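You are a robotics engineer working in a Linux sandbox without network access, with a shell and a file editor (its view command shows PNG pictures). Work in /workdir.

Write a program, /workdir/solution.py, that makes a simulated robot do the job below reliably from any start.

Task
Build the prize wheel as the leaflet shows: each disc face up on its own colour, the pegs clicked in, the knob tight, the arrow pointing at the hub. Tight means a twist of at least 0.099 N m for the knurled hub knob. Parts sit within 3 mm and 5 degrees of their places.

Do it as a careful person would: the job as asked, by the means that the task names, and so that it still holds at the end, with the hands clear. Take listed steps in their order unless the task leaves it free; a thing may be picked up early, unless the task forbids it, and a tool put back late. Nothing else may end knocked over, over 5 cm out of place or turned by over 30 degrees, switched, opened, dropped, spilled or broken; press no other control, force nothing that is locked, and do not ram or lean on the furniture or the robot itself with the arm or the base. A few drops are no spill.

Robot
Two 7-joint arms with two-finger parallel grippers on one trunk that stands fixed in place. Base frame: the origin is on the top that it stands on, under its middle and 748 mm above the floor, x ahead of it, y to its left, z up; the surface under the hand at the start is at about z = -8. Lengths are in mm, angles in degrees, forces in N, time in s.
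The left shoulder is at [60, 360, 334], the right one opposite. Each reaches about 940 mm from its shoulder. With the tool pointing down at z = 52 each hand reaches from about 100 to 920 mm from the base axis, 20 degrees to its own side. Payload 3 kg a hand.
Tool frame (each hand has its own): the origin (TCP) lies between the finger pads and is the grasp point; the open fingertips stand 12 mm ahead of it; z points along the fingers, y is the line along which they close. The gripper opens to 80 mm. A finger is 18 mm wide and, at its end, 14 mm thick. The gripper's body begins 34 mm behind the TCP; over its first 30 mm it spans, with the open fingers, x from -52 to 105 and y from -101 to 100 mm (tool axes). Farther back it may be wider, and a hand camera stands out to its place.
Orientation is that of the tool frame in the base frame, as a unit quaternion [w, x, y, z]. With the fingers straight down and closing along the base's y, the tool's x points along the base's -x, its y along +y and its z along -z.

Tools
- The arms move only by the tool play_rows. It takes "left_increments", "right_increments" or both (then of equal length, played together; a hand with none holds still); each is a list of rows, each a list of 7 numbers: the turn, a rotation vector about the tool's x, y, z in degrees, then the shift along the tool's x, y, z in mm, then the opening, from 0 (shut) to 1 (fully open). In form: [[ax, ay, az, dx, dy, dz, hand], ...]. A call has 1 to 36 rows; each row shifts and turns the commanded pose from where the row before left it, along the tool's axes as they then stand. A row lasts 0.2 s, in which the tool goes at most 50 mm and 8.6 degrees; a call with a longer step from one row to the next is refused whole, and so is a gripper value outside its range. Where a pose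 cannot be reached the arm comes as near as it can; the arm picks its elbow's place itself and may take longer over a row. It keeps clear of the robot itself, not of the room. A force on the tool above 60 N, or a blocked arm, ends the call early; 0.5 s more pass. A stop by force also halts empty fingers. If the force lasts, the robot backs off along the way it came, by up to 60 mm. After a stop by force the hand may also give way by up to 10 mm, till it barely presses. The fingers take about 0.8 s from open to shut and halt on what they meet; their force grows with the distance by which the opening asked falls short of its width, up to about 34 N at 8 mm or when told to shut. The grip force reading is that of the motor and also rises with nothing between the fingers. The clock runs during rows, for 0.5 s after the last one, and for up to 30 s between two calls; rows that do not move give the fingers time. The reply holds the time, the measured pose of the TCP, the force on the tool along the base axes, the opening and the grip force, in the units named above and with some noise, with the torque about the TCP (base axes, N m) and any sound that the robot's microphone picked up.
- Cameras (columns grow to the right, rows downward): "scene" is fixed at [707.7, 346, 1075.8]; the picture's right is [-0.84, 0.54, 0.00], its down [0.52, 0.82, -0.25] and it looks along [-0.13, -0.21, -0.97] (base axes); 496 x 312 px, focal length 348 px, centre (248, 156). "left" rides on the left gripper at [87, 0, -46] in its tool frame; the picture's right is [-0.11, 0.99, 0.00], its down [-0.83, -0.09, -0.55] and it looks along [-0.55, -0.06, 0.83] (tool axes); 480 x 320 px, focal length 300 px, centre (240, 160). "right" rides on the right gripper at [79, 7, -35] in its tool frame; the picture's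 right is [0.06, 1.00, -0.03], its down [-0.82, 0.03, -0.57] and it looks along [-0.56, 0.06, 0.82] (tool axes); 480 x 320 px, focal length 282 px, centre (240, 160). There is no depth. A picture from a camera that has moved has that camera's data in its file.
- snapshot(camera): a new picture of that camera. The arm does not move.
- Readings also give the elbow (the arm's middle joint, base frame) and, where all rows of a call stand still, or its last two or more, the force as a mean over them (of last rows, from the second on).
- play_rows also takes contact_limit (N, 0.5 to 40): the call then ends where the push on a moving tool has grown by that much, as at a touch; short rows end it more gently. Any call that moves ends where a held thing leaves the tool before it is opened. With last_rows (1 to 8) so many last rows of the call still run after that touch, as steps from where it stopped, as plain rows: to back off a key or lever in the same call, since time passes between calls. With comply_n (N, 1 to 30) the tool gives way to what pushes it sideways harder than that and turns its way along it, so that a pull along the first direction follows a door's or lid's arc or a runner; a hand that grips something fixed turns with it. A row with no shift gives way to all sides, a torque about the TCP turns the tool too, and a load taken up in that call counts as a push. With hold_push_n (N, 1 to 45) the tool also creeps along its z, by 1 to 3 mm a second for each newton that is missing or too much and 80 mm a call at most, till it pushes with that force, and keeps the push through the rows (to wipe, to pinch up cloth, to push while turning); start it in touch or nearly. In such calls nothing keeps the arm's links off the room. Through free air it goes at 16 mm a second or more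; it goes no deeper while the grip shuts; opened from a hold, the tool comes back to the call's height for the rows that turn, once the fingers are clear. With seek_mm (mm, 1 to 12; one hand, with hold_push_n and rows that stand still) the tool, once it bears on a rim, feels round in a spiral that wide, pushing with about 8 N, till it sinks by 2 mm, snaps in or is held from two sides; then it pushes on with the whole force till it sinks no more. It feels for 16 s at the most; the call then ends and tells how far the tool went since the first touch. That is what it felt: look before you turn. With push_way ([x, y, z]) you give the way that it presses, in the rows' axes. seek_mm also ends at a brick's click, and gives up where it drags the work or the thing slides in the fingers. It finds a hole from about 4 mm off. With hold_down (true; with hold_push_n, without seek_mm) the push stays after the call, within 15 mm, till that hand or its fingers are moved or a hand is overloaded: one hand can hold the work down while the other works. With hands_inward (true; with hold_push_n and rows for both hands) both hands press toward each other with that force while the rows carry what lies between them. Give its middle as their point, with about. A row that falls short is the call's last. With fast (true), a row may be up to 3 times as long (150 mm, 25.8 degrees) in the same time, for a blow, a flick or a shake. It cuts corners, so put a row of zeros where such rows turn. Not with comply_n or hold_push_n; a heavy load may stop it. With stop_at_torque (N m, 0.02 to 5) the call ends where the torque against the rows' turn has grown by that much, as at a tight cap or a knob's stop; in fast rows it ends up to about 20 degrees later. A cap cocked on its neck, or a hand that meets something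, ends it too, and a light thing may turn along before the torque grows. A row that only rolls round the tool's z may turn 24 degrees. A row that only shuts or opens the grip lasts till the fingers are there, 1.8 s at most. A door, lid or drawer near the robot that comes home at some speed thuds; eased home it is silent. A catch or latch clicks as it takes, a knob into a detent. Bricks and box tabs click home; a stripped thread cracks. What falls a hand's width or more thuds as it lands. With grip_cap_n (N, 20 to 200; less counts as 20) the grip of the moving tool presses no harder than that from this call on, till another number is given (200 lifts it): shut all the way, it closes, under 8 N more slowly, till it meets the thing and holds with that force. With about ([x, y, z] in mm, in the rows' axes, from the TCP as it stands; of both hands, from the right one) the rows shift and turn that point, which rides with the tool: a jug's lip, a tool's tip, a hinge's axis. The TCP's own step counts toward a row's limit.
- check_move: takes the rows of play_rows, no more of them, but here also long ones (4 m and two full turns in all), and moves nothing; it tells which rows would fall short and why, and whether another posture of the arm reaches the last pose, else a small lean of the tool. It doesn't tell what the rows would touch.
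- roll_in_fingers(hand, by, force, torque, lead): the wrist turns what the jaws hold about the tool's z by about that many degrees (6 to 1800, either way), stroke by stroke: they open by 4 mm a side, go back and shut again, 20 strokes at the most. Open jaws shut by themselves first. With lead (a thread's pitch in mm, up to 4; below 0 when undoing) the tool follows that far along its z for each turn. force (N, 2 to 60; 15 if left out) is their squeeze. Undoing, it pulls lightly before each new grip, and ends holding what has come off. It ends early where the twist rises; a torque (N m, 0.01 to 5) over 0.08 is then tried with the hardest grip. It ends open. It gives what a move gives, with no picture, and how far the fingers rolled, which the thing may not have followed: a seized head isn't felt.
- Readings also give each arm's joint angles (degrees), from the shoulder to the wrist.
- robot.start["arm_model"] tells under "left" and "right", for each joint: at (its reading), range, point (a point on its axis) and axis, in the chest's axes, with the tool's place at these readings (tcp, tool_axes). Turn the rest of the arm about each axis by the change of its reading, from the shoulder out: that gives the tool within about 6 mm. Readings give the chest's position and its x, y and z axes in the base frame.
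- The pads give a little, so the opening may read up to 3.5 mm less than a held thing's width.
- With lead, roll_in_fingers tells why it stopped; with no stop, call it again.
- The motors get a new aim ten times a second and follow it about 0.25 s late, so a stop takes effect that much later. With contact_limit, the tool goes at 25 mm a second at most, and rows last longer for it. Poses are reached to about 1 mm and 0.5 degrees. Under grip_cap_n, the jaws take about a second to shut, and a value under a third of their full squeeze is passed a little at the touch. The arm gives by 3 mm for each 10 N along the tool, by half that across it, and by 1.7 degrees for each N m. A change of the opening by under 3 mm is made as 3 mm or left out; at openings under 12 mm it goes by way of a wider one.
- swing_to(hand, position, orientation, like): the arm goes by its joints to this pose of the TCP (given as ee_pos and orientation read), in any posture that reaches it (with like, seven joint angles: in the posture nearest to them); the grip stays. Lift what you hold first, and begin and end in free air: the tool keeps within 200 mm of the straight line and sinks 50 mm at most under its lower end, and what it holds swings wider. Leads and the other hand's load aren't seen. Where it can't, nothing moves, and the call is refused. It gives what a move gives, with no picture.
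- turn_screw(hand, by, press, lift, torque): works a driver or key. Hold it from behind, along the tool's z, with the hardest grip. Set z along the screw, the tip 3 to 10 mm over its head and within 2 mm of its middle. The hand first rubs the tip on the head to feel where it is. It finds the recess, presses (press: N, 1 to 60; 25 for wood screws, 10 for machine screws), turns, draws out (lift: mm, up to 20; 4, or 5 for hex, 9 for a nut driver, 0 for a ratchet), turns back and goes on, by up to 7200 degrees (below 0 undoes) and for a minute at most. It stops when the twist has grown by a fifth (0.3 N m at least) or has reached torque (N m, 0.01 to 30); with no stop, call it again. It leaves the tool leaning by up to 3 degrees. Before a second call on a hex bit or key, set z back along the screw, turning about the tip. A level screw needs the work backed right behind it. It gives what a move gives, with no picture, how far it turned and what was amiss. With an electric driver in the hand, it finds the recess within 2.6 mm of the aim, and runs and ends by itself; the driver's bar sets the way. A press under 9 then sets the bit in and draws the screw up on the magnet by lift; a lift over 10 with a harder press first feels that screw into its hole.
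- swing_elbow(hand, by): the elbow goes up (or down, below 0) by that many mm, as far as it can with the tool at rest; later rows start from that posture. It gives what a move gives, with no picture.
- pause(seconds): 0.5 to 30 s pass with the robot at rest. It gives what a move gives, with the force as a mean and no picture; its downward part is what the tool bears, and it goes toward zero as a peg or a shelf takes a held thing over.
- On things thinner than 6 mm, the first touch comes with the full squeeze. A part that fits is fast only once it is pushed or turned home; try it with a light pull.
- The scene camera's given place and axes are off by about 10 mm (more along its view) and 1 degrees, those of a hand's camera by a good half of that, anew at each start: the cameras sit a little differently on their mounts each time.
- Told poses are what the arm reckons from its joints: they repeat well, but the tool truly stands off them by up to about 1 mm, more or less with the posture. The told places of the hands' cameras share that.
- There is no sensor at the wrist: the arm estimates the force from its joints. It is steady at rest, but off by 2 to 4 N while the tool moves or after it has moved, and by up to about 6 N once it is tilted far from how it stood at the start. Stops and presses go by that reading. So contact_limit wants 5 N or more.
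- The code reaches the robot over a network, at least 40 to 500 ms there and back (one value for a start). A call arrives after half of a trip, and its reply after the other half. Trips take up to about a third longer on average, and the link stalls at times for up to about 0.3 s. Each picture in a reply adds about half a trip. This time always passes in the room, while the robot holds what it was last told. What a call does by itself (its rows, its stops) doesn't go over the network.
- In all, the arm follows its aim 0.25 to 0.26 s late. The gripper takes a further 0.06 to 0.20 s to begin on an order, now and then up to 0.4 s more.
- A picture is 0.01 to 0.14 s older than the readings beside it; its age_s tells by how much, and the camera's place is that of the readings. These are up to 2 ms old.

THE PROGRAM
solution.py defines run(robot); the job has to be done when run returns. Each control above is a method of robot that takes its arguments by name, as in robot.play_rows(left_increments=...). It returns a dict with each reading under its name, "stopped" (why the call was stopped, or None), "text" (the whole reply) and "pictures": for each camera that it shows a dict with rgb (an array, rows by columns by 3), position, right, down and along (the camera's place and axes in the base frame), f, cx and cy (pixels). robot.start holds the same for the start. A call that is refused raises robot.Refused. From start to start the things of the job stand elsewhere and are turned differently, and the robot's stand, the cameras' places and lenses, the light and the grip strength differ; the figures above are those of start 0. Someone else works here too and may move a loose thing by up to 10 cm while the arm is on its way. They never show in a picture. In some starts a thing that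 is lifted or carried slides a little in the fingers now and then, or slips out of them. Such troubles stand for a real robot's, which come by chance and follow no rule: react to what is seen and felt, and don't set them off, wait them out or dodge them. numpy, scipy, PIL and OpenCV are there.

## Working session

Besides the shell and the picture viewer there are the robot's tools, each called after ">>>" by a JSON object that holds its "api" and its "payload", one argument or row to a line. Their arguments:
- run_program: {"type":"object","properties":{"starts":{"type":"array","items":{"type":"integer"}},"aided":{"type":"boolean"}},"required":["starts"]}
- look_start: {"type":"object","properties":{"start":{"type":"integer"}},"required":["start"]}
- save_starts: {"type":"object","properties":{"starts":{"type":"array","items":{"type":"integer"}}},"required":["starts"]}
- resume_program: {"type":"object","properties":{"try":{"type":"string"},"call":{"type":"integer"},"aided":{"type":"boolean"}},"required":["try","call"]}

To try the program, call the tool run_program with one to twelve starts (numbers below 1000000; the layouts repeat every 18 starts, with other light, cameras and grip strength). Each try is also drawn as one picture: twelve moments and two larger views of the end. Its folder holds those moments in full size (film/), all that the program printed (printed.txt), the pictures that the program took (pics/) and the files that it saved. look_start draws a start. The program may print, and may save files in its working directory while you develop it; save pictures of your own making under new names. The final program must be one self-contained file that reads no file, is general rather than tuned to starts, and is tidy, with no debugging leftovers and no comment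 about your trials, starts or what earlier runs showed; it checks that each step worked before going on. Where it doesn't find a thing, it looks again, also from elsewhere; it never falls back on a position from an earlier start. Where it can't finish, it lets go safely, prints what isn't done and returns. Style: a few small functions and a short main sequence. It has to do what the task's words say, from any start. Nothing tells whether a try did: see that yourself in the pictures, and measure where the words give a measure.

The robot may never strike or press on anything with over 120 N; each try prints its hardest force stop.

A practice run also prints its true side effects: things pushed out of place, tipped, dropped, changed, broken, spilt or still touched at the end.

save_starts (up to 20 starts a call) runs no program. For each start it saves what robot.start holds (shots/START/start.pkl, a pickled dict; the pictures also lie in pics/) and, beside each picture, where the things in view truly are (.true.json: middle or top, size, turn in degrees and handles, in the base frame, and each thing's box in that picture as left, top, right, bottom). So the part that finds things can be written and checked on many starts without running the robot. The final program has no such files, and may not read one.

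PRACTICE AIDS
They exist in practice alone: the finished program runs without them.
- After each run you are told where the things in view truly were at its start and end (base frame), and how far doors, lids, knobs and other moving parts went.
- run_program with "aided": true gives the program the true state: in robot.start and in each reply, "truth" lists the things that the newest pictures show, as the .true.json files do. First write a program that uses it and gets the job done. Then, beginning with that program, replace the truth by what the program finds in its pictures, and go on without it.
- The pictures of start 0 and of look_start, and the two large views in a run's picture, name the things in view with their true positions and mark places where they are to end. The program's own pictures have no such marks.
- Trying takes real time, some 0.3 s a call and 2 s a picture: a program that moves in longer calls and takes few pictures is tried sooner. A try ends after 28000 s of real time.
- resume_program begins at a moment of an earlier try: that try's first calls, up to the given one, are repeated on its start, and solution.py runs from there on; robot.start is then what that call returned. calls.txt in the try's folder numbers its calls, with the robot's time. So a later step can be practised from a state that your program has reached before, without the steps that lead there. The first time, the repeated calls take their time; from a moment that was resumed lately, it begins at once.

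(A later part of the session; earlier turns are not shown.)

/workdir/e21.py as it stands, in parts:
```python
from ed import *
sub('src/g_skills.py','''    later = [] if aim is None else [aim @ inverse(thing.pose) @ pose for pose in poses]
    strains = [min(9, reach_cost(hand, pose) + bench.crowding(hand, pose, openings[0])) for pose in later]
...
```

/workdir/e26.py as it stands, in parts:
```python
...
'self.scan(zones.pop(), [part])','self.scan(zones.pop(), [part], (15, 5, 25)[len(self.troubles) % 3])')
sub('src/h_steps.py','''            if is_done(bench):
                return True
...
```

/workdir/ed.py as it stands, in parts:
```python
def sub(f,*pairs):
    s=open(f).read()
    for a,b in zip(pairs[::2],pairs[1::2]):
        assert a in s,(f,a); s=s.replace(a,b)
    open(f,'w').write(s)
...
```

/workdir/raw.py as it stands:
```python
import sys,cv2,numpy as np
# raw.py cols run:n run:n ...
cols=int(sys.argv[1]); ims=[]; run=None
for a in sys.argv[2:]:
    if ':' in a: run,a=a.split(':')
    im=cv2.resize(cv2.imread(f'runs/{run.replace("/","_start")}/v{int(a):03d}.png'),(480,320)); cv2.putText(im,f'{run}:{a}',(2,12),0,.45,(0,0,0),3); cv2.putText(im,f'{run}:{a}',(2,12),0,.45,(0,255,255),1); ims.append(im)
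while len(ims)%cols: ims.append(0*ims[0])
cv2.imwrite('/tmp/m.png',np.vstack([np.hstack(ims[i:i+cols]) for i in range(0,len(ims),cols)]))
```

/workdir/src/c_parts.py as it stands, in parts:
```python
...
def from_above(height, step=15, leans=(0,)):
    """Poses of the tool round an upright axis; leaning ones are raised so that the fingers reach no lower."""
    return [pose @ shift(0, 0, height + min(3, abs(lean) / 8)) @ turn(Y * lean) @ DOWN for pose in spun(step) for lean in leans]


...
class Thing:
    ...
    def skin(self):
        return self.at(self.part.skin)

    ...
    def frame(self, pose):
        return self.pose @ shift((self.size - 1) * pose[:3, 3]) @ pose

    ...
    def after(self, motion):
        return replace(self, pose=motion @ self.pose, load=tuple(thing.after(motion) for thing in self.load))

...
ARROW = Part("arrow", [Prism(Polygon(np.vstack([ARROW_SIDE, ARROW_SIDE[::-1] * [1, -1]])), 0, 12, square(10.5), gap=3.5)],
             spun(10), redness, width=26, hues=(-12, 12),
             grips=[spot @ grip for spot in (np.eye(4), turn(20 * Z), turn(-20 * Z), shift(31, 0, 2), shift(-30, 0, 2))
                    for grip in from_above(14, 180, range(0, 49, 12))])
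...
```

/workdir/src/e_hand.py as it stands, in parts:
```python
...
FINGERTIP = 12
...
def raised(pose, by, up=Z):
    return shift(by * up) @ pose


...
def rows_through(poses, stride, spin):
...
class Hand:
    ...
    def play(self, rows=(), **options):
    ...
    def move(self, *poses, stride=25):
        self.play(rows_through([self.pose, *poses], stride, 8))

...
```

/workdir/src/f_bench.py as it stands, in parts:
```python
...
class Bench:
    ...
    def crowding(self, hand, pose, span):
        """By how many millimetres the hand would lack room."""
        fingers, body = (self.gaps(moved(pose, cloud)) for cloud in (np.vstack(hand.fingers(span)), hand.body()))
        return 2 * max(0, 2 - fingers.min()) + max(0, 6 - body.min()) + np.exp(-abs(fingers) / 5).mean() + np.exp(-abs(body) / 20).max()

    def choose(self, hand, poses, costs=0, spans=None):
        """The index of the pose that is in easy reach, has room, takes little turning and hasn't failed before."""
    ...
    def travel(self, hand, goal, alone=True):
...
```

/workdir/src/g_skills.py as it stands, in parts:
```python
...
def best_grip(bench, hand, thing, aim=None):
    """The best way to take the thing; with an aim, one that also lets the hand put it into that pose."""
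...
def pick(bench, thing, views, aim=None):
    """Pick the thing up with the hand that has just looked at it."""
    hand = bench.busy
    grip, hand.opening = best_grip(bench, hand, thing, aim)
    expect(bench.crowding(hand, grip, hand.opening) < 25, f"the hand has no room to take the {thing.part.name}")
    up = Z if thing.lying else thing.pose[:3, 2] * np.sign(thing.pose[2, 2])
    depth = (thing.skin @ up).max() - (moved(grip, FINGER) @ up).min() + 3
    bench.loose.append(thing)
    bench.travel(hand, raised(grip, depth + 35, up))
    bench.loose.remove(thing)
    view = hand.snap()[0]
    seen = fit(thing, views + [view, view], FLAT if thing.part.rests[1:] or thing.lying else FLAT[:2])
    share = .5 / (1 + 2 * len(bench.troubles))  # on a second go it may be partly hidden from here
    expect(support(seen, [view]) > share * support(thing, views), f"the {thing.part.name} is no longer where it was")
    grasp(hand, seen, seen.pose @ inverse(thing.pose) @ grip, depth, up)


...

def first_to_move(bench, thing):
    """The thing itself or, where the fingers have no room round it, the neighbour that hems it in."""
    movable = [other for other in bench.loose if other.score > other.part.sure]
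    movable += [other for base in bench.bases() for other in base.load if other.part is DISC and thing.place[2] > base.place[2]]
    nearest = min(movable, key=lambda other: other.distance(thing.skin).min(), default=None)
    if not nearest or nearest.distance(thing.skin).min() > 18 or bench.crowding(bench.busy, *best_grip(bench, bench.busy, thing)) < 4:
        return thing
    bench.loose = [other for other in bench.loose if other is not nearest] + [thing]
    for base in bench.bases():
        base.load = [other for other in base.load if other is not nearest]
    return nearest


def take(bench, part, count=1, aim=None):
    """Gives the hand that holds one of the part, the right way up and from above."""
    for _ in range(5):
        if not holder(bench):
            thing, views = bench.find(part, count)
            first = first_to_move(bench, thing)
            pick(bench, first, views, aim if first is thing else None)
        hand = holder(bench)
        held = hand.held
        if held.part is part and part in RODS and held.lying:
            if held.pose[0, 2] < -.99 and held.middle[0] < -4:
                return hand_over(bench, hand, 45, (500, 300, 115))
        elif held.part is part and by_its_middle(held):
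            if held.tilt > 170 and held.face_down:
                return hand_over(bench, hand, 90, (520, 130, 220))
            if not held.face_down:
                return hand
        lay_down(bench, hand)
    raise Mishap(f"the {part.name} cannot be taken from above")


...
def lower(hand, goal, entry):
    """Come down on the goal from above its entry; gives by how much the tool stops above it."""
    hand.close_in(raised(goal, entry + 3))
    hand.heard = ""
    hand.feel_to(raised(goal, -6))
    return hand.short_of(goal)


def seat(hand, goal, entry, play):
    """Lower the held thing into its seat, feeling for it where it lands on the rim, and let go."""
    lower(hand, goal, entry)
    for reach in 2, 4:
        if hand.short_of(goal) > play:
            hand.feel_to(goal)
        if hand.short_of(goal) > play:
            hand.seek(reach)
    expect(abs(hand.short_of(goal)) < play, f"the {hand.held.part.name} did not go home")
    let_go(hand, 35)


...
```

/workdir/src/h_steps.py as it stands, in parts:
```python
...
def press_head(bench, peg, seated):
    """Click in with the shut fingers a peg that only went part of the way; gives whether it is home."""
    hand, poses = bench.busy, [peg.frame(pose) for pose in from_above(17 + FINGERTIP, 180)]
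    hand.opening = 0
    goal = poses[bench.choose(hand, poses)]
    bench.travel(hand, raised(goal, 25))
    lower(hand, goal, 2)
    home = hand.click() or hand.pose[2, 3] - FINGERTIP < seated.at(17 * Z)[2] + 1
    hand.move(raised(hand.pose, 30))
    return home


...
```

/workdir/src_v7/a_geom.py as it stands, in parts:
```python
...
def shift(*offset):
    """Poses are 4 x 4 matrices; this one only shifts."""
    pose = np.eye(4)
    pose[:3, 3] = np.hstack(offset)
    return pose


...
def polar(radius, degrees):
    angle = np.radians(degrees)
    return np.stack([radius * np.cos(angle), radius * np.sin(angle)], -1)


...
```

```bash
cd /workdir && cat key.sh lg.sh; grep -n "arrow" runs/039_start94/log.txt | head -5; grep -E "BEST_GRIP|INSPECT|PRINT|PICK|grasp" runs/039_start94/log.txt | tail -n 70 | cut -c1-210
```

```text
#!/bin/bash
# key.sh run marker [pattern]
sed -n "/$2/,\$p" runs/$1/log.txt | grep "${3:-INSPECT\|BEST\|PRINT\|LOWER\|HOVER\|heard\|PICK}" | sed 's/, / /g; s/  */ /g; s/\[ /[/g; s/ \]/]/g; s/guess \[[^]]*\]//' | cut -c1-${W:-150}
#!/bin/bash
# lg.sh run from to [exclude]
grep -v "${4:-TRAVEL\|close_in\|PIC}" runs/$1/log.txt | awk -v a=$2 -v b=$3 '{if ($1 ~ /^[0-9]+$/) c=$1} c>=a && c<=b' | sed 's/, / /g; s/  */ /g' | cut -c1-${W:-190}
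155:        0.45 hue 20 arrow [543.5 492.4  -6. ] tilt 0 ERR [ 0.4  0.1 -0.8] true tilt 0 arrow 
156:        0.22 hue 20 arrow [570.  486.5   6.7] tilt 0 ERR [26.8 -7.  11.9] true tilt 0 arrow 
173:        0.35 hue 20 arrow [542.4 492.2  -6. ] tilt 0 ERR [-0.8 -0.1 -0.8] true tilt 0 arrow 
999: 660 1129.4 ===== arrow_points
1004: 663 1136.0 PIC 138 left arrow_points.look_round.look
 356  692.9 PICK held [-6.8  0.   7.8] [ -0.1 -89.9  -0.2]
 398  754.2 INSPECT guess [597.5 385.6  12.9] 0.34 -> peg [597.9 385.6  12.9] tilt 90 ERR [ 0.9 -0.4 -0.1] true tilt 90 rim pe c 0.29
 398  754.2 BEST_GRIP [589.5 389.7  20.7] x [-0.9  0.4 -0. ] open 17 crowd 0.3 z [ 0. -0. -1.]
 404  762.7    l grasp.feel_to 6 [588.7, 389.5, 20.3] F [0.9, 0.1, -0.1] w 17.8 q [  6 129  -9  20 -20] 
 407  765.6 PICK held [-9.2  0.   7.5] [ -0.3 -90.1  -0. ]
 449  824.2 INSPECT guess [618.  294.4  12.9] 0.32 -> peg [618.1 294.2  12.9] tilt 90 ERR [ 0.1  0.2 -0.1] true tilt 90 rim pe c 0.36
 449  824.2 BEST_GRIP [612.4 297.8  20.7] x [-0.8  0.5 -0. ] open 22 crowd 0.8 z [ 0. -0. -1.]
 455  832.6    l grasp.feel_to 6 [612.0, 297.8, 20.8] F [-0.2, 1.1, 1.2] w 22.8 q [ 13 123 -18  24 -12] 
 458  835.8 PICK held [-7.   0.   7.8] [ -0.3 -90.4   0.1]
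 498  892.1 INSPECT guess [676.3 366.6  12.9] 0.32 -> peg [676.7 365.7  12.9] tilt 90 ERR [ 0.7 -0.3 -0.1] true tilt 90 rim pe c 0.30
 498  892.1 BEST_GRIP [680.5 379.9  20.7] x [-0.3 -1.  -0. ] open 17 crowd 0.3 z [ 0.  0. -1.]
 504  899.9    l grasp.feel_to 6 [681.3, 380.0, 20.0] F [0.2, -0.6, 1.1] w 17.8 q [ -9 109  11  31  66] 
 507  903.0 PICK held [15.1  0.   7. ] [  0.2 -89.8   0. ]
 515  918.8 INSPECT guess [625.6 420.7  12.8] 1.00 -> peg [626.2 420.2  12.9] tilt 90 ERR [ 0.2  0.2 -0.1] true tilt 90 rim pe c 0.33
 515  918.8 BEST_GRIP [619.5 420.2  20.7] x [-1. -0. -0.] open 22 crowd 0.3 z [ 0.  0. -1.]
 521  926.7    l grasp.feel_to 6 [618.5, 419.4, 20.7] F [-0.7, 0.1, 0.2] w 22.8 q [  7 122 -10  24   2] 
 524  929.8 PICK held [-6.9  0.   7.8] [  0.  -90.1   0. ]
 568  992.4 INSPECT guess [682.4 243.6  12.9] 0.27 -> peg [682.4 242.4  12.9] tilt 90 ERR [ 0.4  0.4 -0.1] true tilt 90 rim pe c 0.34
 568  992.4 BEST_GRIP [687.9 238.5  20.7] x [ 0.8 -0.6 -0. ] open 22 crowd 0.2 z [-0.  0. -1.]
 574 1003.3    l grasp.feel_to 6 [688.2, 238.4, 21.7] F [0.6, 1.0, 0.8] w 22.8 q [  39  101  -48   43 -177] 
 577 1006.2 PICK held [-6.8  0.   9. ] [ -0.2 -90.1   0.1]
 635 1092.6 INSPECT guess [ 635.6 -344.6    6.7] 0.26 -> post [ 635.2 -344.8    6.7] tilt 0 ERR [ 0.2 -0.8  0.1] true tilt 0 pointe c 0.33
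 635 1092.6 BEST_GRIP [ 635.2 -344.8   60.6] x [-1.   0.1 -0. ] open 31 crowd 0.0 z [ 0. -0. -1.]
 641 1103.2    r grasp.feel_to 16 [635.2, -345.4, 59.9] F [-1.6, 1.6, -1.7] w 30.8 q [  6 121  -6  28  11] 
 644 1106.1 PICK held [ 0.5  0.  53.3] [-126.8 -127.5    0.5]
 669 1146.4 INSPECT guess [542.4 492.2  -6. ] 0.35 -> arrow [543.2 492.1  -6. ] tilt 0 ERR [ 0.  -0.1 -0.8] true tilt 0 arrow  c 0.36
 669 1146.4 BEST_GRIP [543.2 492.1   8.5] x [-0.9 -0.3 -0. ] open 41 crowd 14.2 z [ 0.  0. -1.]
 675 1154.7    l grasp.feel_to 6 [543.3, 492.4, 19.5] F [0.8, 1.2, 1.7] w 40.6 q [ -8 134  13  18  -7] {'stopped': 'TOUCH'}
 675 1154.7 PRINT Mishap: the fingers met something beside the arrow
 692 1182.2 INSPECT guess [543.4 492.2  -6. ] 0.51 -> arrow [543.1 492.4  -6. ] tilt 0 ERR [-0.1  0.1 -0.8] true tilt 0 arrow  c 0.40
 692 1182.2 BEST_GRIP [543.1 492.4   8.5] x [-0.9  0.4 -0. ] open 41 crowd 14.2 z [ 0. -0. -1.]
 698 1191.0    l grasp.feel_to 5 [542.9, 492.0, 19.2] F [0.5, 0.2, 2.3] w 40.6 q [  6 134  -9  17 -31] {'stopped': 'TOUCH'}
 698 1191.0 PRINT Mishap: the fingers met something beside the arrow
 713 1217.6 INSPECT guess [544.2 491.9  -6. ] 0.49 -> arrow [542.9 492.2  -6. ] tilt 0 ERR [-0.2 -0.1 -0.8] true tilt 0 arrow  c 0.36
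 713 1217.6 BEST_GRIP [542.9 492.2   8.5] x [-1.  0. -0.] open 41 crowd 14.2 z [ 0. -0. -1.]
 719 1225.9    l grasp.feel_to 6 [543.0, 492.5, 19.5] F [-1.1, 0.3, 4.1] w 40.6 q [  2 135  -4  17 -14] {'stopped': 'TOUCH'}
 719 1225.9 PRINT Mishap: the fingers met something beside the arrow
 736 1256.3 INSPECT guess [543.9 492.   -6. ] 0.52 -> arrow [543.3 492.5  -6. ] tilt 0 ERR [ 0.2  0.3 -0.8] true tilt 0 arrow  c 0.37
 736 1256.3 BEST_GRIP [575.5 491.6  10.6] x [-1.  0. -0.] open 41 crowd 13.6 z [ 0. -0. -1.]
 742 1265.2    l grasp.feel_to 5 [575.3, 491.1, 19.6] F [0.7, -0.9, 1.3] w 40.6 q [ -9 128  13  21 -25] {'stopped': 'TOUCH'}
 742 1265.2 PRINT Mishap: the fingers met something beside the arrow
 764 1313.5 INSPECT guess [594.9  47.1  34.8] 0.16 -> None 
 775 1339.7 INSPECT guess [560.  541.4  -6. ] 0.17 -> None 
 792 1384.4 INSPECT guess [577.2 105.5  12.7] 0.17 -> None 
 796 1392.1 INSPECT guess [542.5 492.2  -6. ] 0.33 -> arrow [543.1 492.5  -6. ] tilt 0 ERR [-0.1  0.3 -0.8] true tilt 0 arrow  c 0.42
 796 1392.1 BEST_GRIP [511.9 493.2  10.6] x [-1.  0. -0.] open 41 crowd 13.5 z [ 0. -0. -1.]
 802 1401.0    l grasp.feel_to 5 [512.7, 493.0, 19.4] F [0.3, 0.5, 1.6] w 40.6 q [  2 140  -3  14 -16] {'stopped': 'TOUCH'}
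 802 1401.0 PRINT Mishap: the fingers met something beside the arrow
 817 1432.7 INSPECT guess [544.2 492.1  -6. ] 0.50 -> arrow [543.6 492.3  -6. ] tilt 0 ERR [ 0.4 -0.  -0.8] true tilt 0 arrow  c 0.38
 817 1432.7 BEST_GRIP [543.6 492.3   8.5] x [ 0.9  0.3 -0. ] open 41 crowd 14.2 z [-0. -0. -1.]
 823 1444.5    l grasp.feel_to 5 [542.5, 492.0, 19.4] F [1.2, 1.6, 1.4] w 40.6 q [   8  134  -13   17 -168] {'stopped': 'TOUCH'}
 823 1444.5 PRINT Mishap: the fingers met something beside the arrow
 838 1475.5 INSPECT guess [514.4 492.4  -6. ] 0.15 -> None 
 848 1499.7 INSPECT guess [508.8 539.9  -6. ] 0.18 -> None 
 858 1522.5 INSPECT guess [510.2 494.3  -6. ] 0.16 -> None 
 874 1563.6 INSPECT guess [543.2 491.9  -6. ] 0.34 -> arrow [543.1 491.9  -6. ] tilt 0 ERR [-0.  -0.5 -0.8] true tilt 0 arrow  c 0.41
 874 1563.6 BEST_GRIP [543.1 491.9   8.5] x [-0.9  0.4 -0. ] open 41 crowd 14.2 z [ 0. -0. -1.]
 880 1572.1    l grasp.feel_to 6 [543.1, 492.3, 19.5] F [-0.1, 0.5, -0.2] w 40.6 q [  2 135  -3  17 -34] {'stopped': 'TOUCH'}
 880 1572.1 PRINT Mishap: the fingers met something beside the arrow
 896 1611.9 INSPECT guess [513.9 492.4  -6. ] 0.15 -> None 
 907 1644.9 INSPECT guess [594.6  48.3  34.8] 0.16 -> None 
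 911 1653.0 INSPECT guess [522.1  58.   34.8] 0.15 -> None 
 922 1679.7 INSPECT guess [557.4  92.7  47.8] 0.22 -> None 
 933 1708.9 INSPECT guess [430.6  14.2  47.8] 0.16 -> None 
 943 1735.9 INSPECT guess [543.1 492.1  -6. ] 0.40 -> arrow [543.4 491.8  -6. ] tilt 0 ERR [ 0.2 -0.5 -0.8] true tilt 0 arrow  c 0.41
 943 1735.9 BEST_GRIP [575.5 490.9  10.6] x [ 1. -0. -0.] open 41 crowd 13.6 z [-0.  0. -1.]
 949 1746.0    l grasp.feel_to 4 [575.5, 491.5, 19.2] F [0.1, -0.2, 2.2] w 40.6 q [  12  128  -18   21 -183] {'stopped': 'TOUCH'}
 949 1746.0 PRINT Mishap: the fingers met something beside the arrow
 950 1747.0 PRINT Not done: arrow, disc, peg
 952 1753.9 PRINT end 1753.9 calls 952 pics 256 MB 256
```

```bash
cd /workdir && grep -n "PIC" runs/039_start94/log.txt | awk '$2>=663 && $2<=700' ; grep "survey_left" runs/039_start94/log.txt | grep PIC; ./py raw.py 2 039/94:140 141 142 143
```

```text
1004: 663 1136.0 PIC 138 left arrow_points.look_round.look
1007: 665 1139.0 PIC 139 left arrow_points.look_round.look
1010: 667 1143.4 PIC 140 left fit_arrow.take.find.look_round.look
1013: 669 1146.4 PIC 141 left fit_arrow.take.find.look_round.look
1018: 671 1150.5 PIC 142 left fit_arrow.take.pick
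1028: 678 1158.6 PIC 143 left arrow_points.look_round.look
1031: 680 1161.8 PIC 144 left arrow_points.look_round.look
1036: 684 1167.1 PIC 145 left fit_arrow.take.find.scan.look
1039: 686 1169.1 PIC 146 left fit_arrow.take.find.scan.look
1042: 688 1171.0 PIC 147 left fit_arrow.take.find.scan.look
1047: 690 1179.2 PIC 148 left fit_arrow.take.find.look_round.look
1050: 692 1182.2 PIC 149 left fit_arrow.take.find.look_round.look
1055: 694 1186.5 PIC 150 left fit_arrow.take.pick
  81  133.0 PIC 27 left wheel_is_on.survey_left.circle_wheel.look
  83  135.3 PIC 28 left wheel_is_on.survey_left.circle_wheel.look
  85  138.1 PIC 29 left wheel_is_on.survey_left.circle_wheel.look
  87  140.8 PIC 30 left wheel_is_on.survey_left.circle_wheel.look
  89  145.4 PIC 31 left wheel_is_on.survey_left.scan.look
  91  147.5 PIC 32 left wheel_is_on.survey_left.scan.look
  93  149.6 PIC 33 left wheel_is_on.survey_left.scan.look
  95  164.9 PIC 34 left wheel_is_on.survey_left.scan.look
  97  167.1 PIC 35 left wheel_is_on.survey_left.scan.look
  99  169.2 PIC 36 left wheel_is_on.survey_left.scan.look
```

View /tmp/m.png

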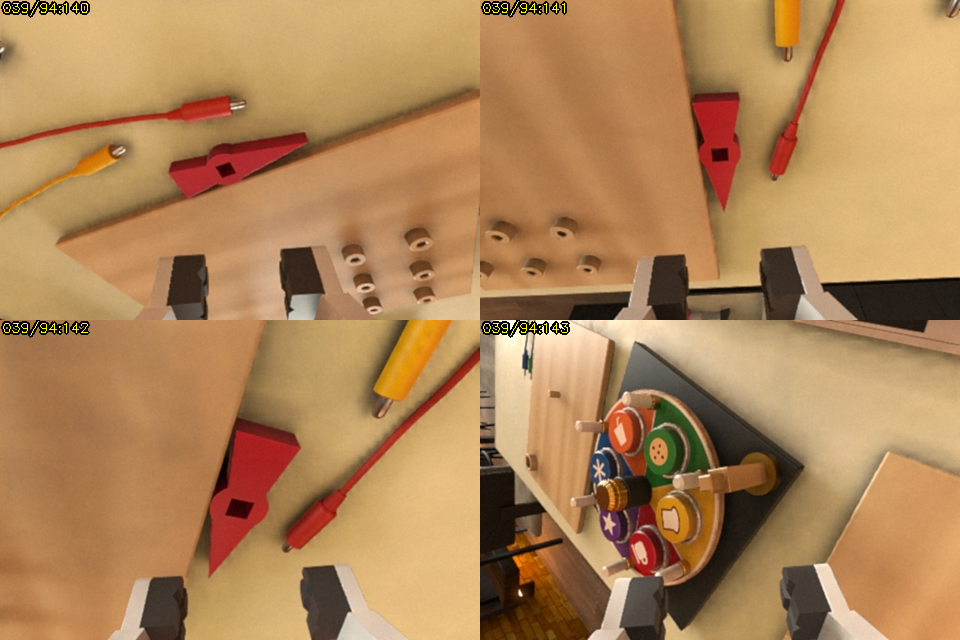

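```bash
cd /workdir && for d in runs/02[4-9]* runs/03*; do [ -f $d/log.txt ] && echo "$d $(sed -n '/===== arrow_points/,$p' $d/log.txt | grep -E 'BEST_GRIP|Mishap' | sed -E 's/.*crowd ([0-9.]+).*/\1/; s/.*Mishap.*/M/' | tr '\n' ' ')"; done | awk 'NF>2 || $2>1' | cut -c6-150
```

```text
024_start9 2.0 
027_start21 1.1 
027_start22 2.1 M 2.6 M 1.4 M 3.7 M 2.8 M 2.6 M 
027_start23 1.9 
028_start22 0.3 0.2 
032_start42 1.4 M 0.8 0.3 0.3 0.3 0.3 M 0.5 1.6 
032_start47 0.3 M 
033_start50 0.2 M 0.3 
033_start53 0.3 M 0.3 
034_start59 0.3 0.2 0.2 0.2 0.2 M 0.3 0.2 1.5 
034_start60 1.3 
034_start63 0.5 1.0 
035_start76 0.2 0.2 
035_start77 2.0 
038_start81 2.1 
039_start94 14.2 M 14.2 M 14.2 M 13.6 M 13.5 M 14.2 M 14.2 M 13.6 M 
```

```bash
cd /workdir && cp -r src src_v8 && cat > e27.py <<'EOF'
from ed import *
sub('src/g_skills.py',
'''def first_to_move(bench, thing):''',
'''def is_hemmed_in(bench, thing):
    return bench.crowding(bench.busy, *best_grip(bench, bench.busy, thing)) > 4


def drag_clear(bench, thing):
    """Press on a flat thing with the shut fingers and draw it to where they have room round it."""
    hand = bench.busy
    grip, opening = best_grip(bench, hand, thing)
    way = min((shift(xy, 0) for xy in polar(22, np.arange(0, 360, 15))), key=lambda way: bench.crowding(hand, way @ grip, opening))
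    touch_top(bench, thing, 90)
    hand.play(rows_through([hand.pose, way @ hand.pose], 2, 8), hold_push_n=10)
    hand.move(raised(hand.pose, 30))
    bench.loose.append(replace(thing.after(way), score=1))


def first_to_move(bench, thing):''',
'''> 18 or bench.crowding(bench.busy, *best_grip(bench, bench.busy, thing)) < 4:''','''> 18 or not is_hemmed_in(bench, thing):''',
'''            pick(bench, first, views, aim if first is thing else None)
''','''            if first.part is ARROW and is_hemmed_in(bench, first):
                drag_clear(bench, first)
                continue
            pick(bench, first, views, aim if first is thing else None)
''',
'''def seat(hand, goal, entry, play):''','''def touch_top(bench, thing, step):
    """Set the shut fingers on the thing, turned by some multiple of the step."""
    hand, height = bench.busy, thing.part.skin[:, 2].max() + 1 + FINGERTIP
    poses, hand.opening = [thing.frame(pose) for pose in from_above(height, step)], 0
    goal = poses[bench.choose(hand, poses)]
    bench.travel(hand, raised(goal, 25))
    lower(hand, goal, 2)


def seat(hand, goal, entry, play):''')
sub('src/h_steps.py',
'''    hand, poses = bench.busy, [peg.frame(pose) for pose in from_above(17 + FINGERTIP, 180)]
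    hand.opening = 0
    goal = poses[bench.choose(hand, poses)]
    bench.travel(hand, raised(goal, 25))
    lower(hand, goal, 2)
    home''','''    hand = bench.busy
    touch_top(bench, peg, 180)
    home''')
EOF
./py e27.py && ls runs/039_start94/s06*.pkl && python3 build.py resume=runs/039_start94/s0660.pkl limit=2200
```

```text
runs/039_start94/s0611.pkl
runs/039_start94/s0615.pkl
runs/039_start94/s0620.pkl
runs/039_start94/s0652.pkl
runs/039_start94/s0660.pkl
runs/039_start94/s0676.pkl
runs/039_start94/s0699.pkl
1799 lines
```

>>> {"api": "resume_program", "payload": {
  "try": "039_start94",
  "call": 660,
  "aided": true
}}

```text
start 94: the program ran to its end; ended at 1330 s after 120 calls; force stops 1, the hardest at 65 N; side effects: none; picture: runs/040_start94/film.png
truly, at the start (base frame, mm): prize wheel stand middle [498.0, 38.0, 33.0], turned 79.0 degrees; nylon bearing middle [661.0, -171.0, 13.0], turned 28.0 degrees; six-colour prize wheel middle [469.0, -257.0, 26.0], turned -49.0 degrees; red prize disc middle [338.0, 359.0, 2.0], turned 19.0 degrees; yellow prize disc middle [468.0, 446.0, 15.0], turned 68.0 degrees; green prize disc middle [479.0, 245.0, 15.0], turned 25.0 degrees; orange prize disc middle [335.0, 442.0, 2.0], turned -119.0 degrees; blue prize disc middle [403.0, 294.0, 15.0], turned 72.0 degrees; purple prize disc middle [521.0, 352.0, 15.0], turned -121.0 degrees; pointer post middle [635.0, -344.0, 45.0], turned 85.0 degrees; arrow pointer middle [553.0, 492.0, 1.0], turned 178.0 degrees; rim peg middle [573.0, 256.0, 13.0], turned 67.0 degrees; rim peg middle [618.0, 294.0, 13.0], turned 58.0 degrees; rim peg middle [597.0, 386.0, 13.0], turned 66.0 degrees; rim peg middle [682.0, 242.0, 13.0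], turned -126.0 degrees; rim peg middle [695.0, 331.0, 13.0], turned 81.0 degrees
truly, at the end (base frame, mm): prize wheel stand middle [497.0, 34.0, 33.0], turned 78.0 degrees; six-colour prize wheel middle [497.0, 34.0, 45.0], turned 35.0 degrees; red prize disc middle [551.0, 72.0, 43.0], turned 54.0 degrees; yellow prize disc middle [491.0, 100.0, 43.0], turned 29.0 degrees; green prize disc middle [437.0, 63.0, 43.0], turned 134.0 degrees; orange prize disc middle [442.0, -3.0, 43.0], turned 140.0 degrees; blue prize disc middle [501.0, -31.0, 43.0], turned 60.0 degrees; purple prize disc middle [556.0, 6.0, 43.0], turned -115.0 degrees; pointer post middle [419.0, 155.0, 52.0], turned 123.0 degrees; arrow pointer middle [424.0, 147.0, 83.0], turned 123.0 degrees; rim peg middle [552.0, -46.0, 54.0], turned -159.0 degrees; rim peg middle [594.0, 42.0, 54.0], turned 81.0 degrees; rim peg middle [400.0, 27.0, 54.0], turned 80.0 degrees; rim peg middle [538.0, 122.0, 54.0], turned 140.0 degrees; rim peg middle [455.0, -54.0, 54.0], turned 169.0 degrees; rim peg middle [441.0, 114.0, 54.0], turned -164.0 degrees
Mishap: the fingers met something beside the arrow
Mishap: the fingers met something beside the arrow
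end 1330.0 calls 780 pics 36 MB 202
```

```bash
cd /workdir; grep -E "BEST_GRIP|INSPECT|PRINT|PICK|drag_clear|LOWER|PIC.*pick" runs/040_start94/log.txt | grep -v "close_in\|TRAVEL" | cut -c1-170
```

```text
 670 1147.3 INSPECT guess [542.4 492.2  -6. ] 0.35 -> arrow [543.  492.5  -6. ] tilt 0 ERR [-0.1  0.2 -0.8] true tilt 0 arrow  c 0.38
 670 1147.3 BEST_GRIP [543.  492.5   8.5] x [-1.  0. -0.] open 41 crowd 14.2 z [ 0. -0. -1.]
 670 1147.3 BEST_GRIP [543.  492.5   8.5] x [-1.  0. -0.] open 41 crowd 14.2 z [ 0. -0. -1.]
 675 1156.0 LOWER -0.6 off [0.1 0.3]
 676 1158.7    l take.drag_clear 11 [543.9, 514.5, 19.2] F [1.1, -0.9, 8.0] w 0.0 q [   6  133   -9   17 -102] 
 677 1159.7    l drag_clear.move 2 [542.1, 514.2, 44.4] F [0.3, 0.1, 1.0] w 0.0 q [   7  135   -9   20 -103] 
 681 1165.0 INSPECT guess [543.  514.5  -6. ] 1.00 -> arrow [543.8 514.4  -6. ] tilt 0 ERR [-0.4  0.1 -0.8] true tilt 0 arrow  c 0.35
 681 1165.0 BEST_GRIP [543.8 514.4   8.5] x [-0.9 -0.3 -0. ] open 33 crowd 0.3 z [ 0.  0. -1.]
 681 1165.0 BEST_GRIP [543.8 514.4   8.5] x [-0.9 -0.3 -0. ] open 33 crowd 0.3 z [ 0.  0. -1.]
 683 1169.0 PIC 7 left fit_arrow.take.pick
 687 1173.6 PRINT Mishap: the fingers met something beside the arrow
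 704 1201.7 INSPECT guess [544.  514.7  -6. ] 0.53 -> arrow [544.  514.2  -6. ] tilt 0 ERR [-0.2 -0.1 -0.8] true tilt 0 arrow  c 0.35
 704 1201.7 BEST_GRIP [544.  514.2  11.6] x [-0.8  0.3  0.4] open 33 crowd 0.4 z [-0.4  0.1 -0.9]
 704 1201.7 BEST_GRIP [544.  514.2  11.6] x [-0.8  0.3  0.4] open 33 crowd 0.4 z [-0.4  0.1 -0.9]
 706 1206.0 PIC 15 left fit_arrow.take.pick
 710 1210.6 PRINT Mishap: the fingers met something beside the arrow
 731 1256.8 INSPECT guess [543.2 514.3  -6. ] 0.38 -> arrow [544.1 514.5  -6. ] tilt 0 ERR [-0.   0.2 -0.8] true tilt 0 arrow  c 0.38
 731 1256.8 BEST_GRIP [576.3 513.6  10.6] x [-1.  0. -0.] open 33 crowd 0.3 z [ 0. -0. -1.]
 731 1256.8 BEST_GRIP [576.3 513.6  10.6] x [-1.  0. -0.] open 33 crowd 0.3 z [ 0. -0. -1.]
 733 1262.3 PIC 26 left fit_arrow.take.pick
 740 1270.0 PICK held [33.4  0.  19.6] [  -0.2 -179.8   -0.2]
 748 1284.3 INSPECT guess [540.8 400.4   6.3] 1.00 -> arrow [534.4 401.5   6.7] tilt 0 ERR [ 0.8  0.  -0.1] true tilt 0 arrow  c 0.47
 748 1284.3 BEST_GRIP [534.4 401.5  21.2] x [-0.6  0.8 -0. ] open 41 crowd 0.2 z [ 0. -0. -1.]
 748 1284.3 BEST_GRIP [534.4 401.5  21.2] x [-0.9  0.5 -0. ] open 41 crowd 0.2 z [ 0. -0. -1.]
 750 1289.6 PIC 29 left fit_arrow.take.pick
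 757 1297.4 PICK held [ 0.4  0.  14.3] [-31.5 177.2  -0.2]
 763 1305.6 LOWER 0.5 off [0.2 0.2]
 780 1330.0 PRINT end 1330.0 calls 780 pics 36 MB 202
```

```bash
cd /workdir && grep -h "screw_knob 0" runs/039_*/log.txt | cut -c1-230 | head -24; grep -A3 -h roll_in runs/039_start90/calls.txt | cut -c1-500 | head; ls runs/039_start90 | grep -v '^[vs][0-9]'; cat runs/039_start90/printed.txt; cat chk.py; ./py chk.py '039*'
```

```text
 125  347.2    r screw_knob 0 [479.6, 70.0, 83.0] F [0.0, 0.6, 1.3] w 48.0 q [-24 114  22  37 118] {'fingers ': '1070.0', 'strokes': '7'}
 126  410.2    r screw_knob 0 [479.1, 70.0, 80.7] F [1.0, 0.2, 1.1] w 48.0 q [  1 115   0  34  25] {'stopped': 'the twist at the wrist rose to the torque asked for', 'fingers ': '646.0', 'strokes': '6'}
 123  323.1    r screw_knob 0 [485.4, 57.1, 82.3] F [0.9, -0.2, 0.3] w 49.3 q [-20 116  18  35 119] {'fingers ': '1070.0', 'strokes': '7'}
 124  387.6    r screw_knob 0 [485.0, 57.5, 79.9] F [-0.6, -0.2, -0.6] w 49.6 q [ -6 116   5  34  68] {'stopped': 'the twist at the wrist rose to the torque asked for', 'fingers ': '672.0', 'strokes': '6'}
 147  367.2    r screw_knob 0 [490.7, 53.7, 86.2] F [1.0, 0.4, 0.1] w 46.9 q [-32 116  30  37 119] {'fingers ': '1080.0', 'strokes': '7'}
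 148  432.8    r screw_knob 0 [490.9, 52.5, 82.4] F [0.6, 0.0, 0.3] w 47.6 q [-31 115  30  38 119] {'fingers ': '900.0', 'strokes': '6'}
 149  471.1    r screw_knob 0 [490.6, 51.8, 81.8] F [0.3, 0.4, -0.5] w 47.6 q [ -2 117   4  34  14] {'stopped': 'the twist at the wrist rose to the torque asked for', 'fingers ': '267.0', 'strokes': '4'}
 127  324.7    r screw_knob 0 [510.9, 14.1, 78.7] F [2.5, 1.8, -0.8] w 48.4 q [-33 118  33  37 118] {'fingers ': '1080.0', 'strokes': '7'}
 128  383.4    r screw_knob 0 [510.9, 14.5, 76.2] F [-1.5, 1.0, 1.3] w 48.8 q [ 11 119  -9  32 -21] {'stopped': 'the twist at the wrist rose to the torque asked for', 'fingers ': '585.0', 'strokes': '6'}
 129  349.4    r screw_knob 0 [482.8, 27.1, 78.9] F [-0.2, -0.8, -0.3] w 47.9 q [-29 122  28  32 119] {'fingers ': '1050.0', 'strokes': '7'}
 130  423.3    r screw_knob 0 [483.4, 26.7, 75.9] F [0.4, 0.1, -0.2] w 47.9 q [-11 122  10  31  64] {'stopped': 'the twist at the wrist rose to the torque asked for', 'fingers ': '859.0', 'strokes': '7'}
 123  331.6    r screw_knob 0 [533.6, 1.3, 78.2] F [-2.1, 0.3, -0.8] w 47.5 q [-20 117  19  33 119] {'fingers ': '1090.0', 'strokes': '7'}
 124  394.9    r screw_knob 0 [534.0, 1.5, 76.3] F [-1.2, 1.3, -0.4] w 47.5 q [  4 117  -5  32  15] {'stopped': 'the twist at the wrist rose to the torque asked for', 'fingers ': '653.0', 'strokes': '6'}
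 150  347.9    r screw_knob 0 [500.6, 110.0, 78.4] F [-0.5, -1.9, 0.7] w 45.1 q [-19 105  19  39 119] {'fingers ': '970.0', 'strokes': '6'}
 151  411.3    r screw_knob 0 [500.6, 109.5, 75.4] F [-2.6, -0.7, 2.7] w 45.1 q [-20 104  19  40 119] {'fingers ': '900.0', 'strokes': '6'}
 152  449.8    r screw_knob 0 [501.3, 110.0, 74.4] F [0.1, -0.1, 1.5] w 45.1 q [ -1 104   1  39  49] {'stopped': 'the twist at the wrist rose to the torque asked for', 'fingers ': '312.0', 'strokes': '4'}
 126  306.3    r screw_knob 0 [496.3, 35.1, 82.0] F [1.1, 1.5, -0.2] w 50.8 q [-32 118  30  36 119] {'fingers ': '1090.0', 'strokes': '7'}
 127  369.9    r screw_knob 0 [497.0, 34.4, 80.1] F [-0.2, 1.0, -1.9] w 50.0 q [ -4 119   4  32  19] {'stopped': 'the twist at the wrist rose to the torque asked for', 'fingers ': '646.0', 'strokes': '6'}
127 324.7 s roll_in_fingers
128 383.4 s roll_in_fingers
129 384.4 s play_rows
130 385.6 s play_rows
131 388.4 s play_rows
calls.txt
film
film.png
log.txt
pics
printed.txt
solution.py
end 1295.0 calls 689 pics 153 MB 252
from on import *
import re
for run in sorted(glob.glob('runs/'+sys.argv[1])):
    run=run.split('/')[1]; seen={}; st=[]; last={}
    for f in shots(run):
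        m=meta(f)
        for t in m['truth']:
            if 'stand' in t['name']:
                c=(*t['centre'][:2],t['yaw'])
                if not st or max(abs(np.subtract(c,st[-1][1])))>1.5: st.append((f"{int(f[-7:-4])}{m['tag'][:14]}",c))
            if 'disc' in t['name'] or 'post' in t['name'] or 'arrow' in t['name'] or 'knob' in t['name'] or 'six' in t['name']: last[t['name'][:6]]=t['tilt']
        w=[t for t in m['truth'] if 'six' in t['name']]
        for t in m['truth']:
            if w and 'rim peg' in t['name']:
                d=np.subtract(t['centre'],w[0]['centre'])
                if 85<np.hypot(*d[:2])<102 and 5<d[2]<14: seen.setdefault(round((bearing_of(d)-w[0]['yaw'])/30)%12,[]).append((t['tilt'],int(d[2])))
    print(run,'pegs',[f"{v[-1][0]}/{np.mean([x[1] for x in v[-4:]]):.1f}" for k,v in sorted(seen.items())],'tilts',{k:v for k,v in last.items() if v>1})
    if len(st)>1: print('    stand',st)
    L=open(f'runs/{run}/log.txt').read()
    print('    crowd',sorted(float(x) for x in re.findall(r'BEST_GRIP.*crowd (\S+)',L))[-4:],sorted(float(x) for x in re.findall(r'HOVER.*crowd (\S+)',L))[-2:],'peg tries',len(re.findall(r'HOVER.*\] peg',L)),'head',len(re.findall('press_head.open',L)),'snaps',L.count("'snap"),'maxF',max(float(x) for x in re.findall(r'F \[\S+ \S+ (\S+)\]',L)))
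039_start87 pegs ['1/8.0', '1/8.0', '0/8.0', '1/8.0', '0/8.0', '1/8.0'] tilts {}
    crowd [0.3, 0.4, 0.6, 0.7] [2.3, 2.6] peg tries 6 head 0 snaps 6 maxF 29.2
039_start88 pegs ['1/9.0', '1/9.0', '0/9.0', '1/10.0', '1/9.0', '1/9.0'] tilts {}
    stand [('1bearing_is_on.', (486.0, 58.0, 100.0)), ('43knob_is_tight.', (485.0, 57.0, 98.0))]
    crowd [0.4, 0.5, 0.5, 0.5] [1.4, 2.3] peg tries 6 head 0 snaps 6 maxF 14.4
039_start89 pegs ['1/8.0', '1/8.0', '1/8.0', '1/8.0', '1/8.0', '1/8.0'] tilts {}
    stand [('1bearing_is_on.', (492.0, 57.0, -93.0)), ('17bearing_is_on.', (491.0, 55.0, -93.0)), ('49knob_is_tight.', (492.0, 53.0, -95.0)), ('83discs_are_in.t', (492.0, 51.0, -95.0)), ('96discs_are_in.t', (492.0, 54.0, -96.0))]
    crowd [0.5, 0.5, 0.5, 1.3] [2.9, 3.0] peg tries 6 head 0 snaps 6 maxF 15.2
039_start90 pegs ['1/8.0', '1/8.0', '1/8.0', '1/8.0', '1/9.0', '0/9.0'] tilts {}
    crowd [0.6, 0.7, 1.0, 1.2] [2.0, 2.4] peg tries 6 head 0 snaps 6 maxF 20.7
039_start91 pegs ['0/8.0', '0/8.0', '0/8.0', '0/8.0', '1/8.0', '1/8.0'] tilts {}
    crowd [0.4, 0.4, 1.2, 1.2] [2.2, 3.0] peg tries 7 head 0 snaps 6 maxF 48.8
039_start92 pegs ['0/8.0', '0/8.0', '0/8.0', '0/8.0', '0/8.0', '0/8.0'] tilts {}
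    crowd [0.5, 0.5, 0.8, 0.8] [2.7, 3.7] peg tries 6 head 0 snaps 6 maxF 24.2
039_start93 pegs ['1/8.0', '1/8.0', '1/8.0', '1/8.0', '0/8.0', '2/8.0'] tilts {}
    crowd [1.0, 1.5, 1.7, 3.9] [3.0, 3.8] peg tries 6 head 0 snaps 6 maxF 36.0
039_start94 pegs ['1/9.0', '1/9.0', '0/9.0', '0/9.0', '1/9.0', '1/9.0'] tilts {}
    stand [('1bearing_is_on.', (498.0, 38.0, 79.0)), ('43knob_is_tight.', (497.0, 34.0, 78.0))]
    crowd [14.2, 14.2, 14.2, 14.2] [1.5, 1.9] peg tries 6 head 0 snaps 6 maxF 33.0
```

```bash
cd /workdir && grep -n -B3 -A3 "stopped.*force\|above 60\|too" runs/039_start94/log.txt | cut -c1-200 | head -30; cat dev.py | sed -n '80,200p'; python3 -c "import pyflakes" ; python3 -c "import vulture"; awk 'length>130' src/*.py | wc -l; awk 'length>120' src/*.py | wc -l
```

```text
70-  43   73.3    r lower.feel_to 20 [499.0, 38.6, 79.2] F [0.6, 0.9, -1.5] w 54.6 q [  1 118   0  32 -21] {'stopped': 'TOUCH'}
71-  43   73.3 LOWER 31.2 off [0.2 0. ]
72-  44   74.5    r seat.feel_to 13 [498.8, 38.5, 79.0] F [-1.8, 1.0, -1.3] w 54.6 q [  1 118   0  32 -21] {'stopped': 'TOUCH'}
73:  45   78.2    r seat.seek 7 [497.9, 37.4, 37.7] F [0.0, 0.0, -0.5] w 54.6 q [  1 117  -1  27 -21] {'stopped': 'the force on the tool passed its limit at 65 N (the readings are from ', 'the righ': 
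74-  46   79.2    r let_go.open 1 [497.9, 37.4, 37.7] F [0.4, 0.8, -1.7] w 63.7 q [  1 117  -1  27 -21] 
75-  47   80.1    r let_go.move 2 [497.5, 37.3, 73.0] F [-0.1, 1.8, -2.5] w 63.7 q [  1 118  -1  31 -21] 
76-  47   80.1 ===== bearing_is_on
    D['step'] = D.get('step', -1) + 1
    if RESUME and D['step'] < RESUME['step'] or D['step'] in SKIP: return True
    def done(b):
        pickle.dump(state(b), open(f"s{D['calls']:04d}.pkl", 'wb')); log('=====', is_done.__name__)
        if D['t'] > LIMIT: raise SystemError('time limit')
        return is_done(b)
    return _carry(b, part, done, work)
def run(robot):
    spy = Spy(robot)
    if RESUME:
        D['calls'] = RESUME['call'] + 1
        fake = dict(position=[0, 0, 0], right=X, down=Y, along=Z)
        spy.start = dict(robot.pause(seconds=.5), arm_model=ARM, pictures=dict(left=fake, right=fake))
    try: _run(spy)
    except SystemError: pass
    except Exception: print(traceback.format_exc()[-500:])
    print('end', D['t'], 'calls', D['calls'], 'pics', D['n'], 'MB', __import__('resource').getrusage(0).ru_maxrss // 1000)
11
48Traceback (most recent call last):
  File "<string>", line 1, in <module>
    import pyflakes
ModuleNotFoundError: No module named 'pyflakes'
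Traceback (most recent call last):
  File "<string>", line 1, in <module>
    import vulture
ModuleNotFoundError: No module named 'vulture'
```

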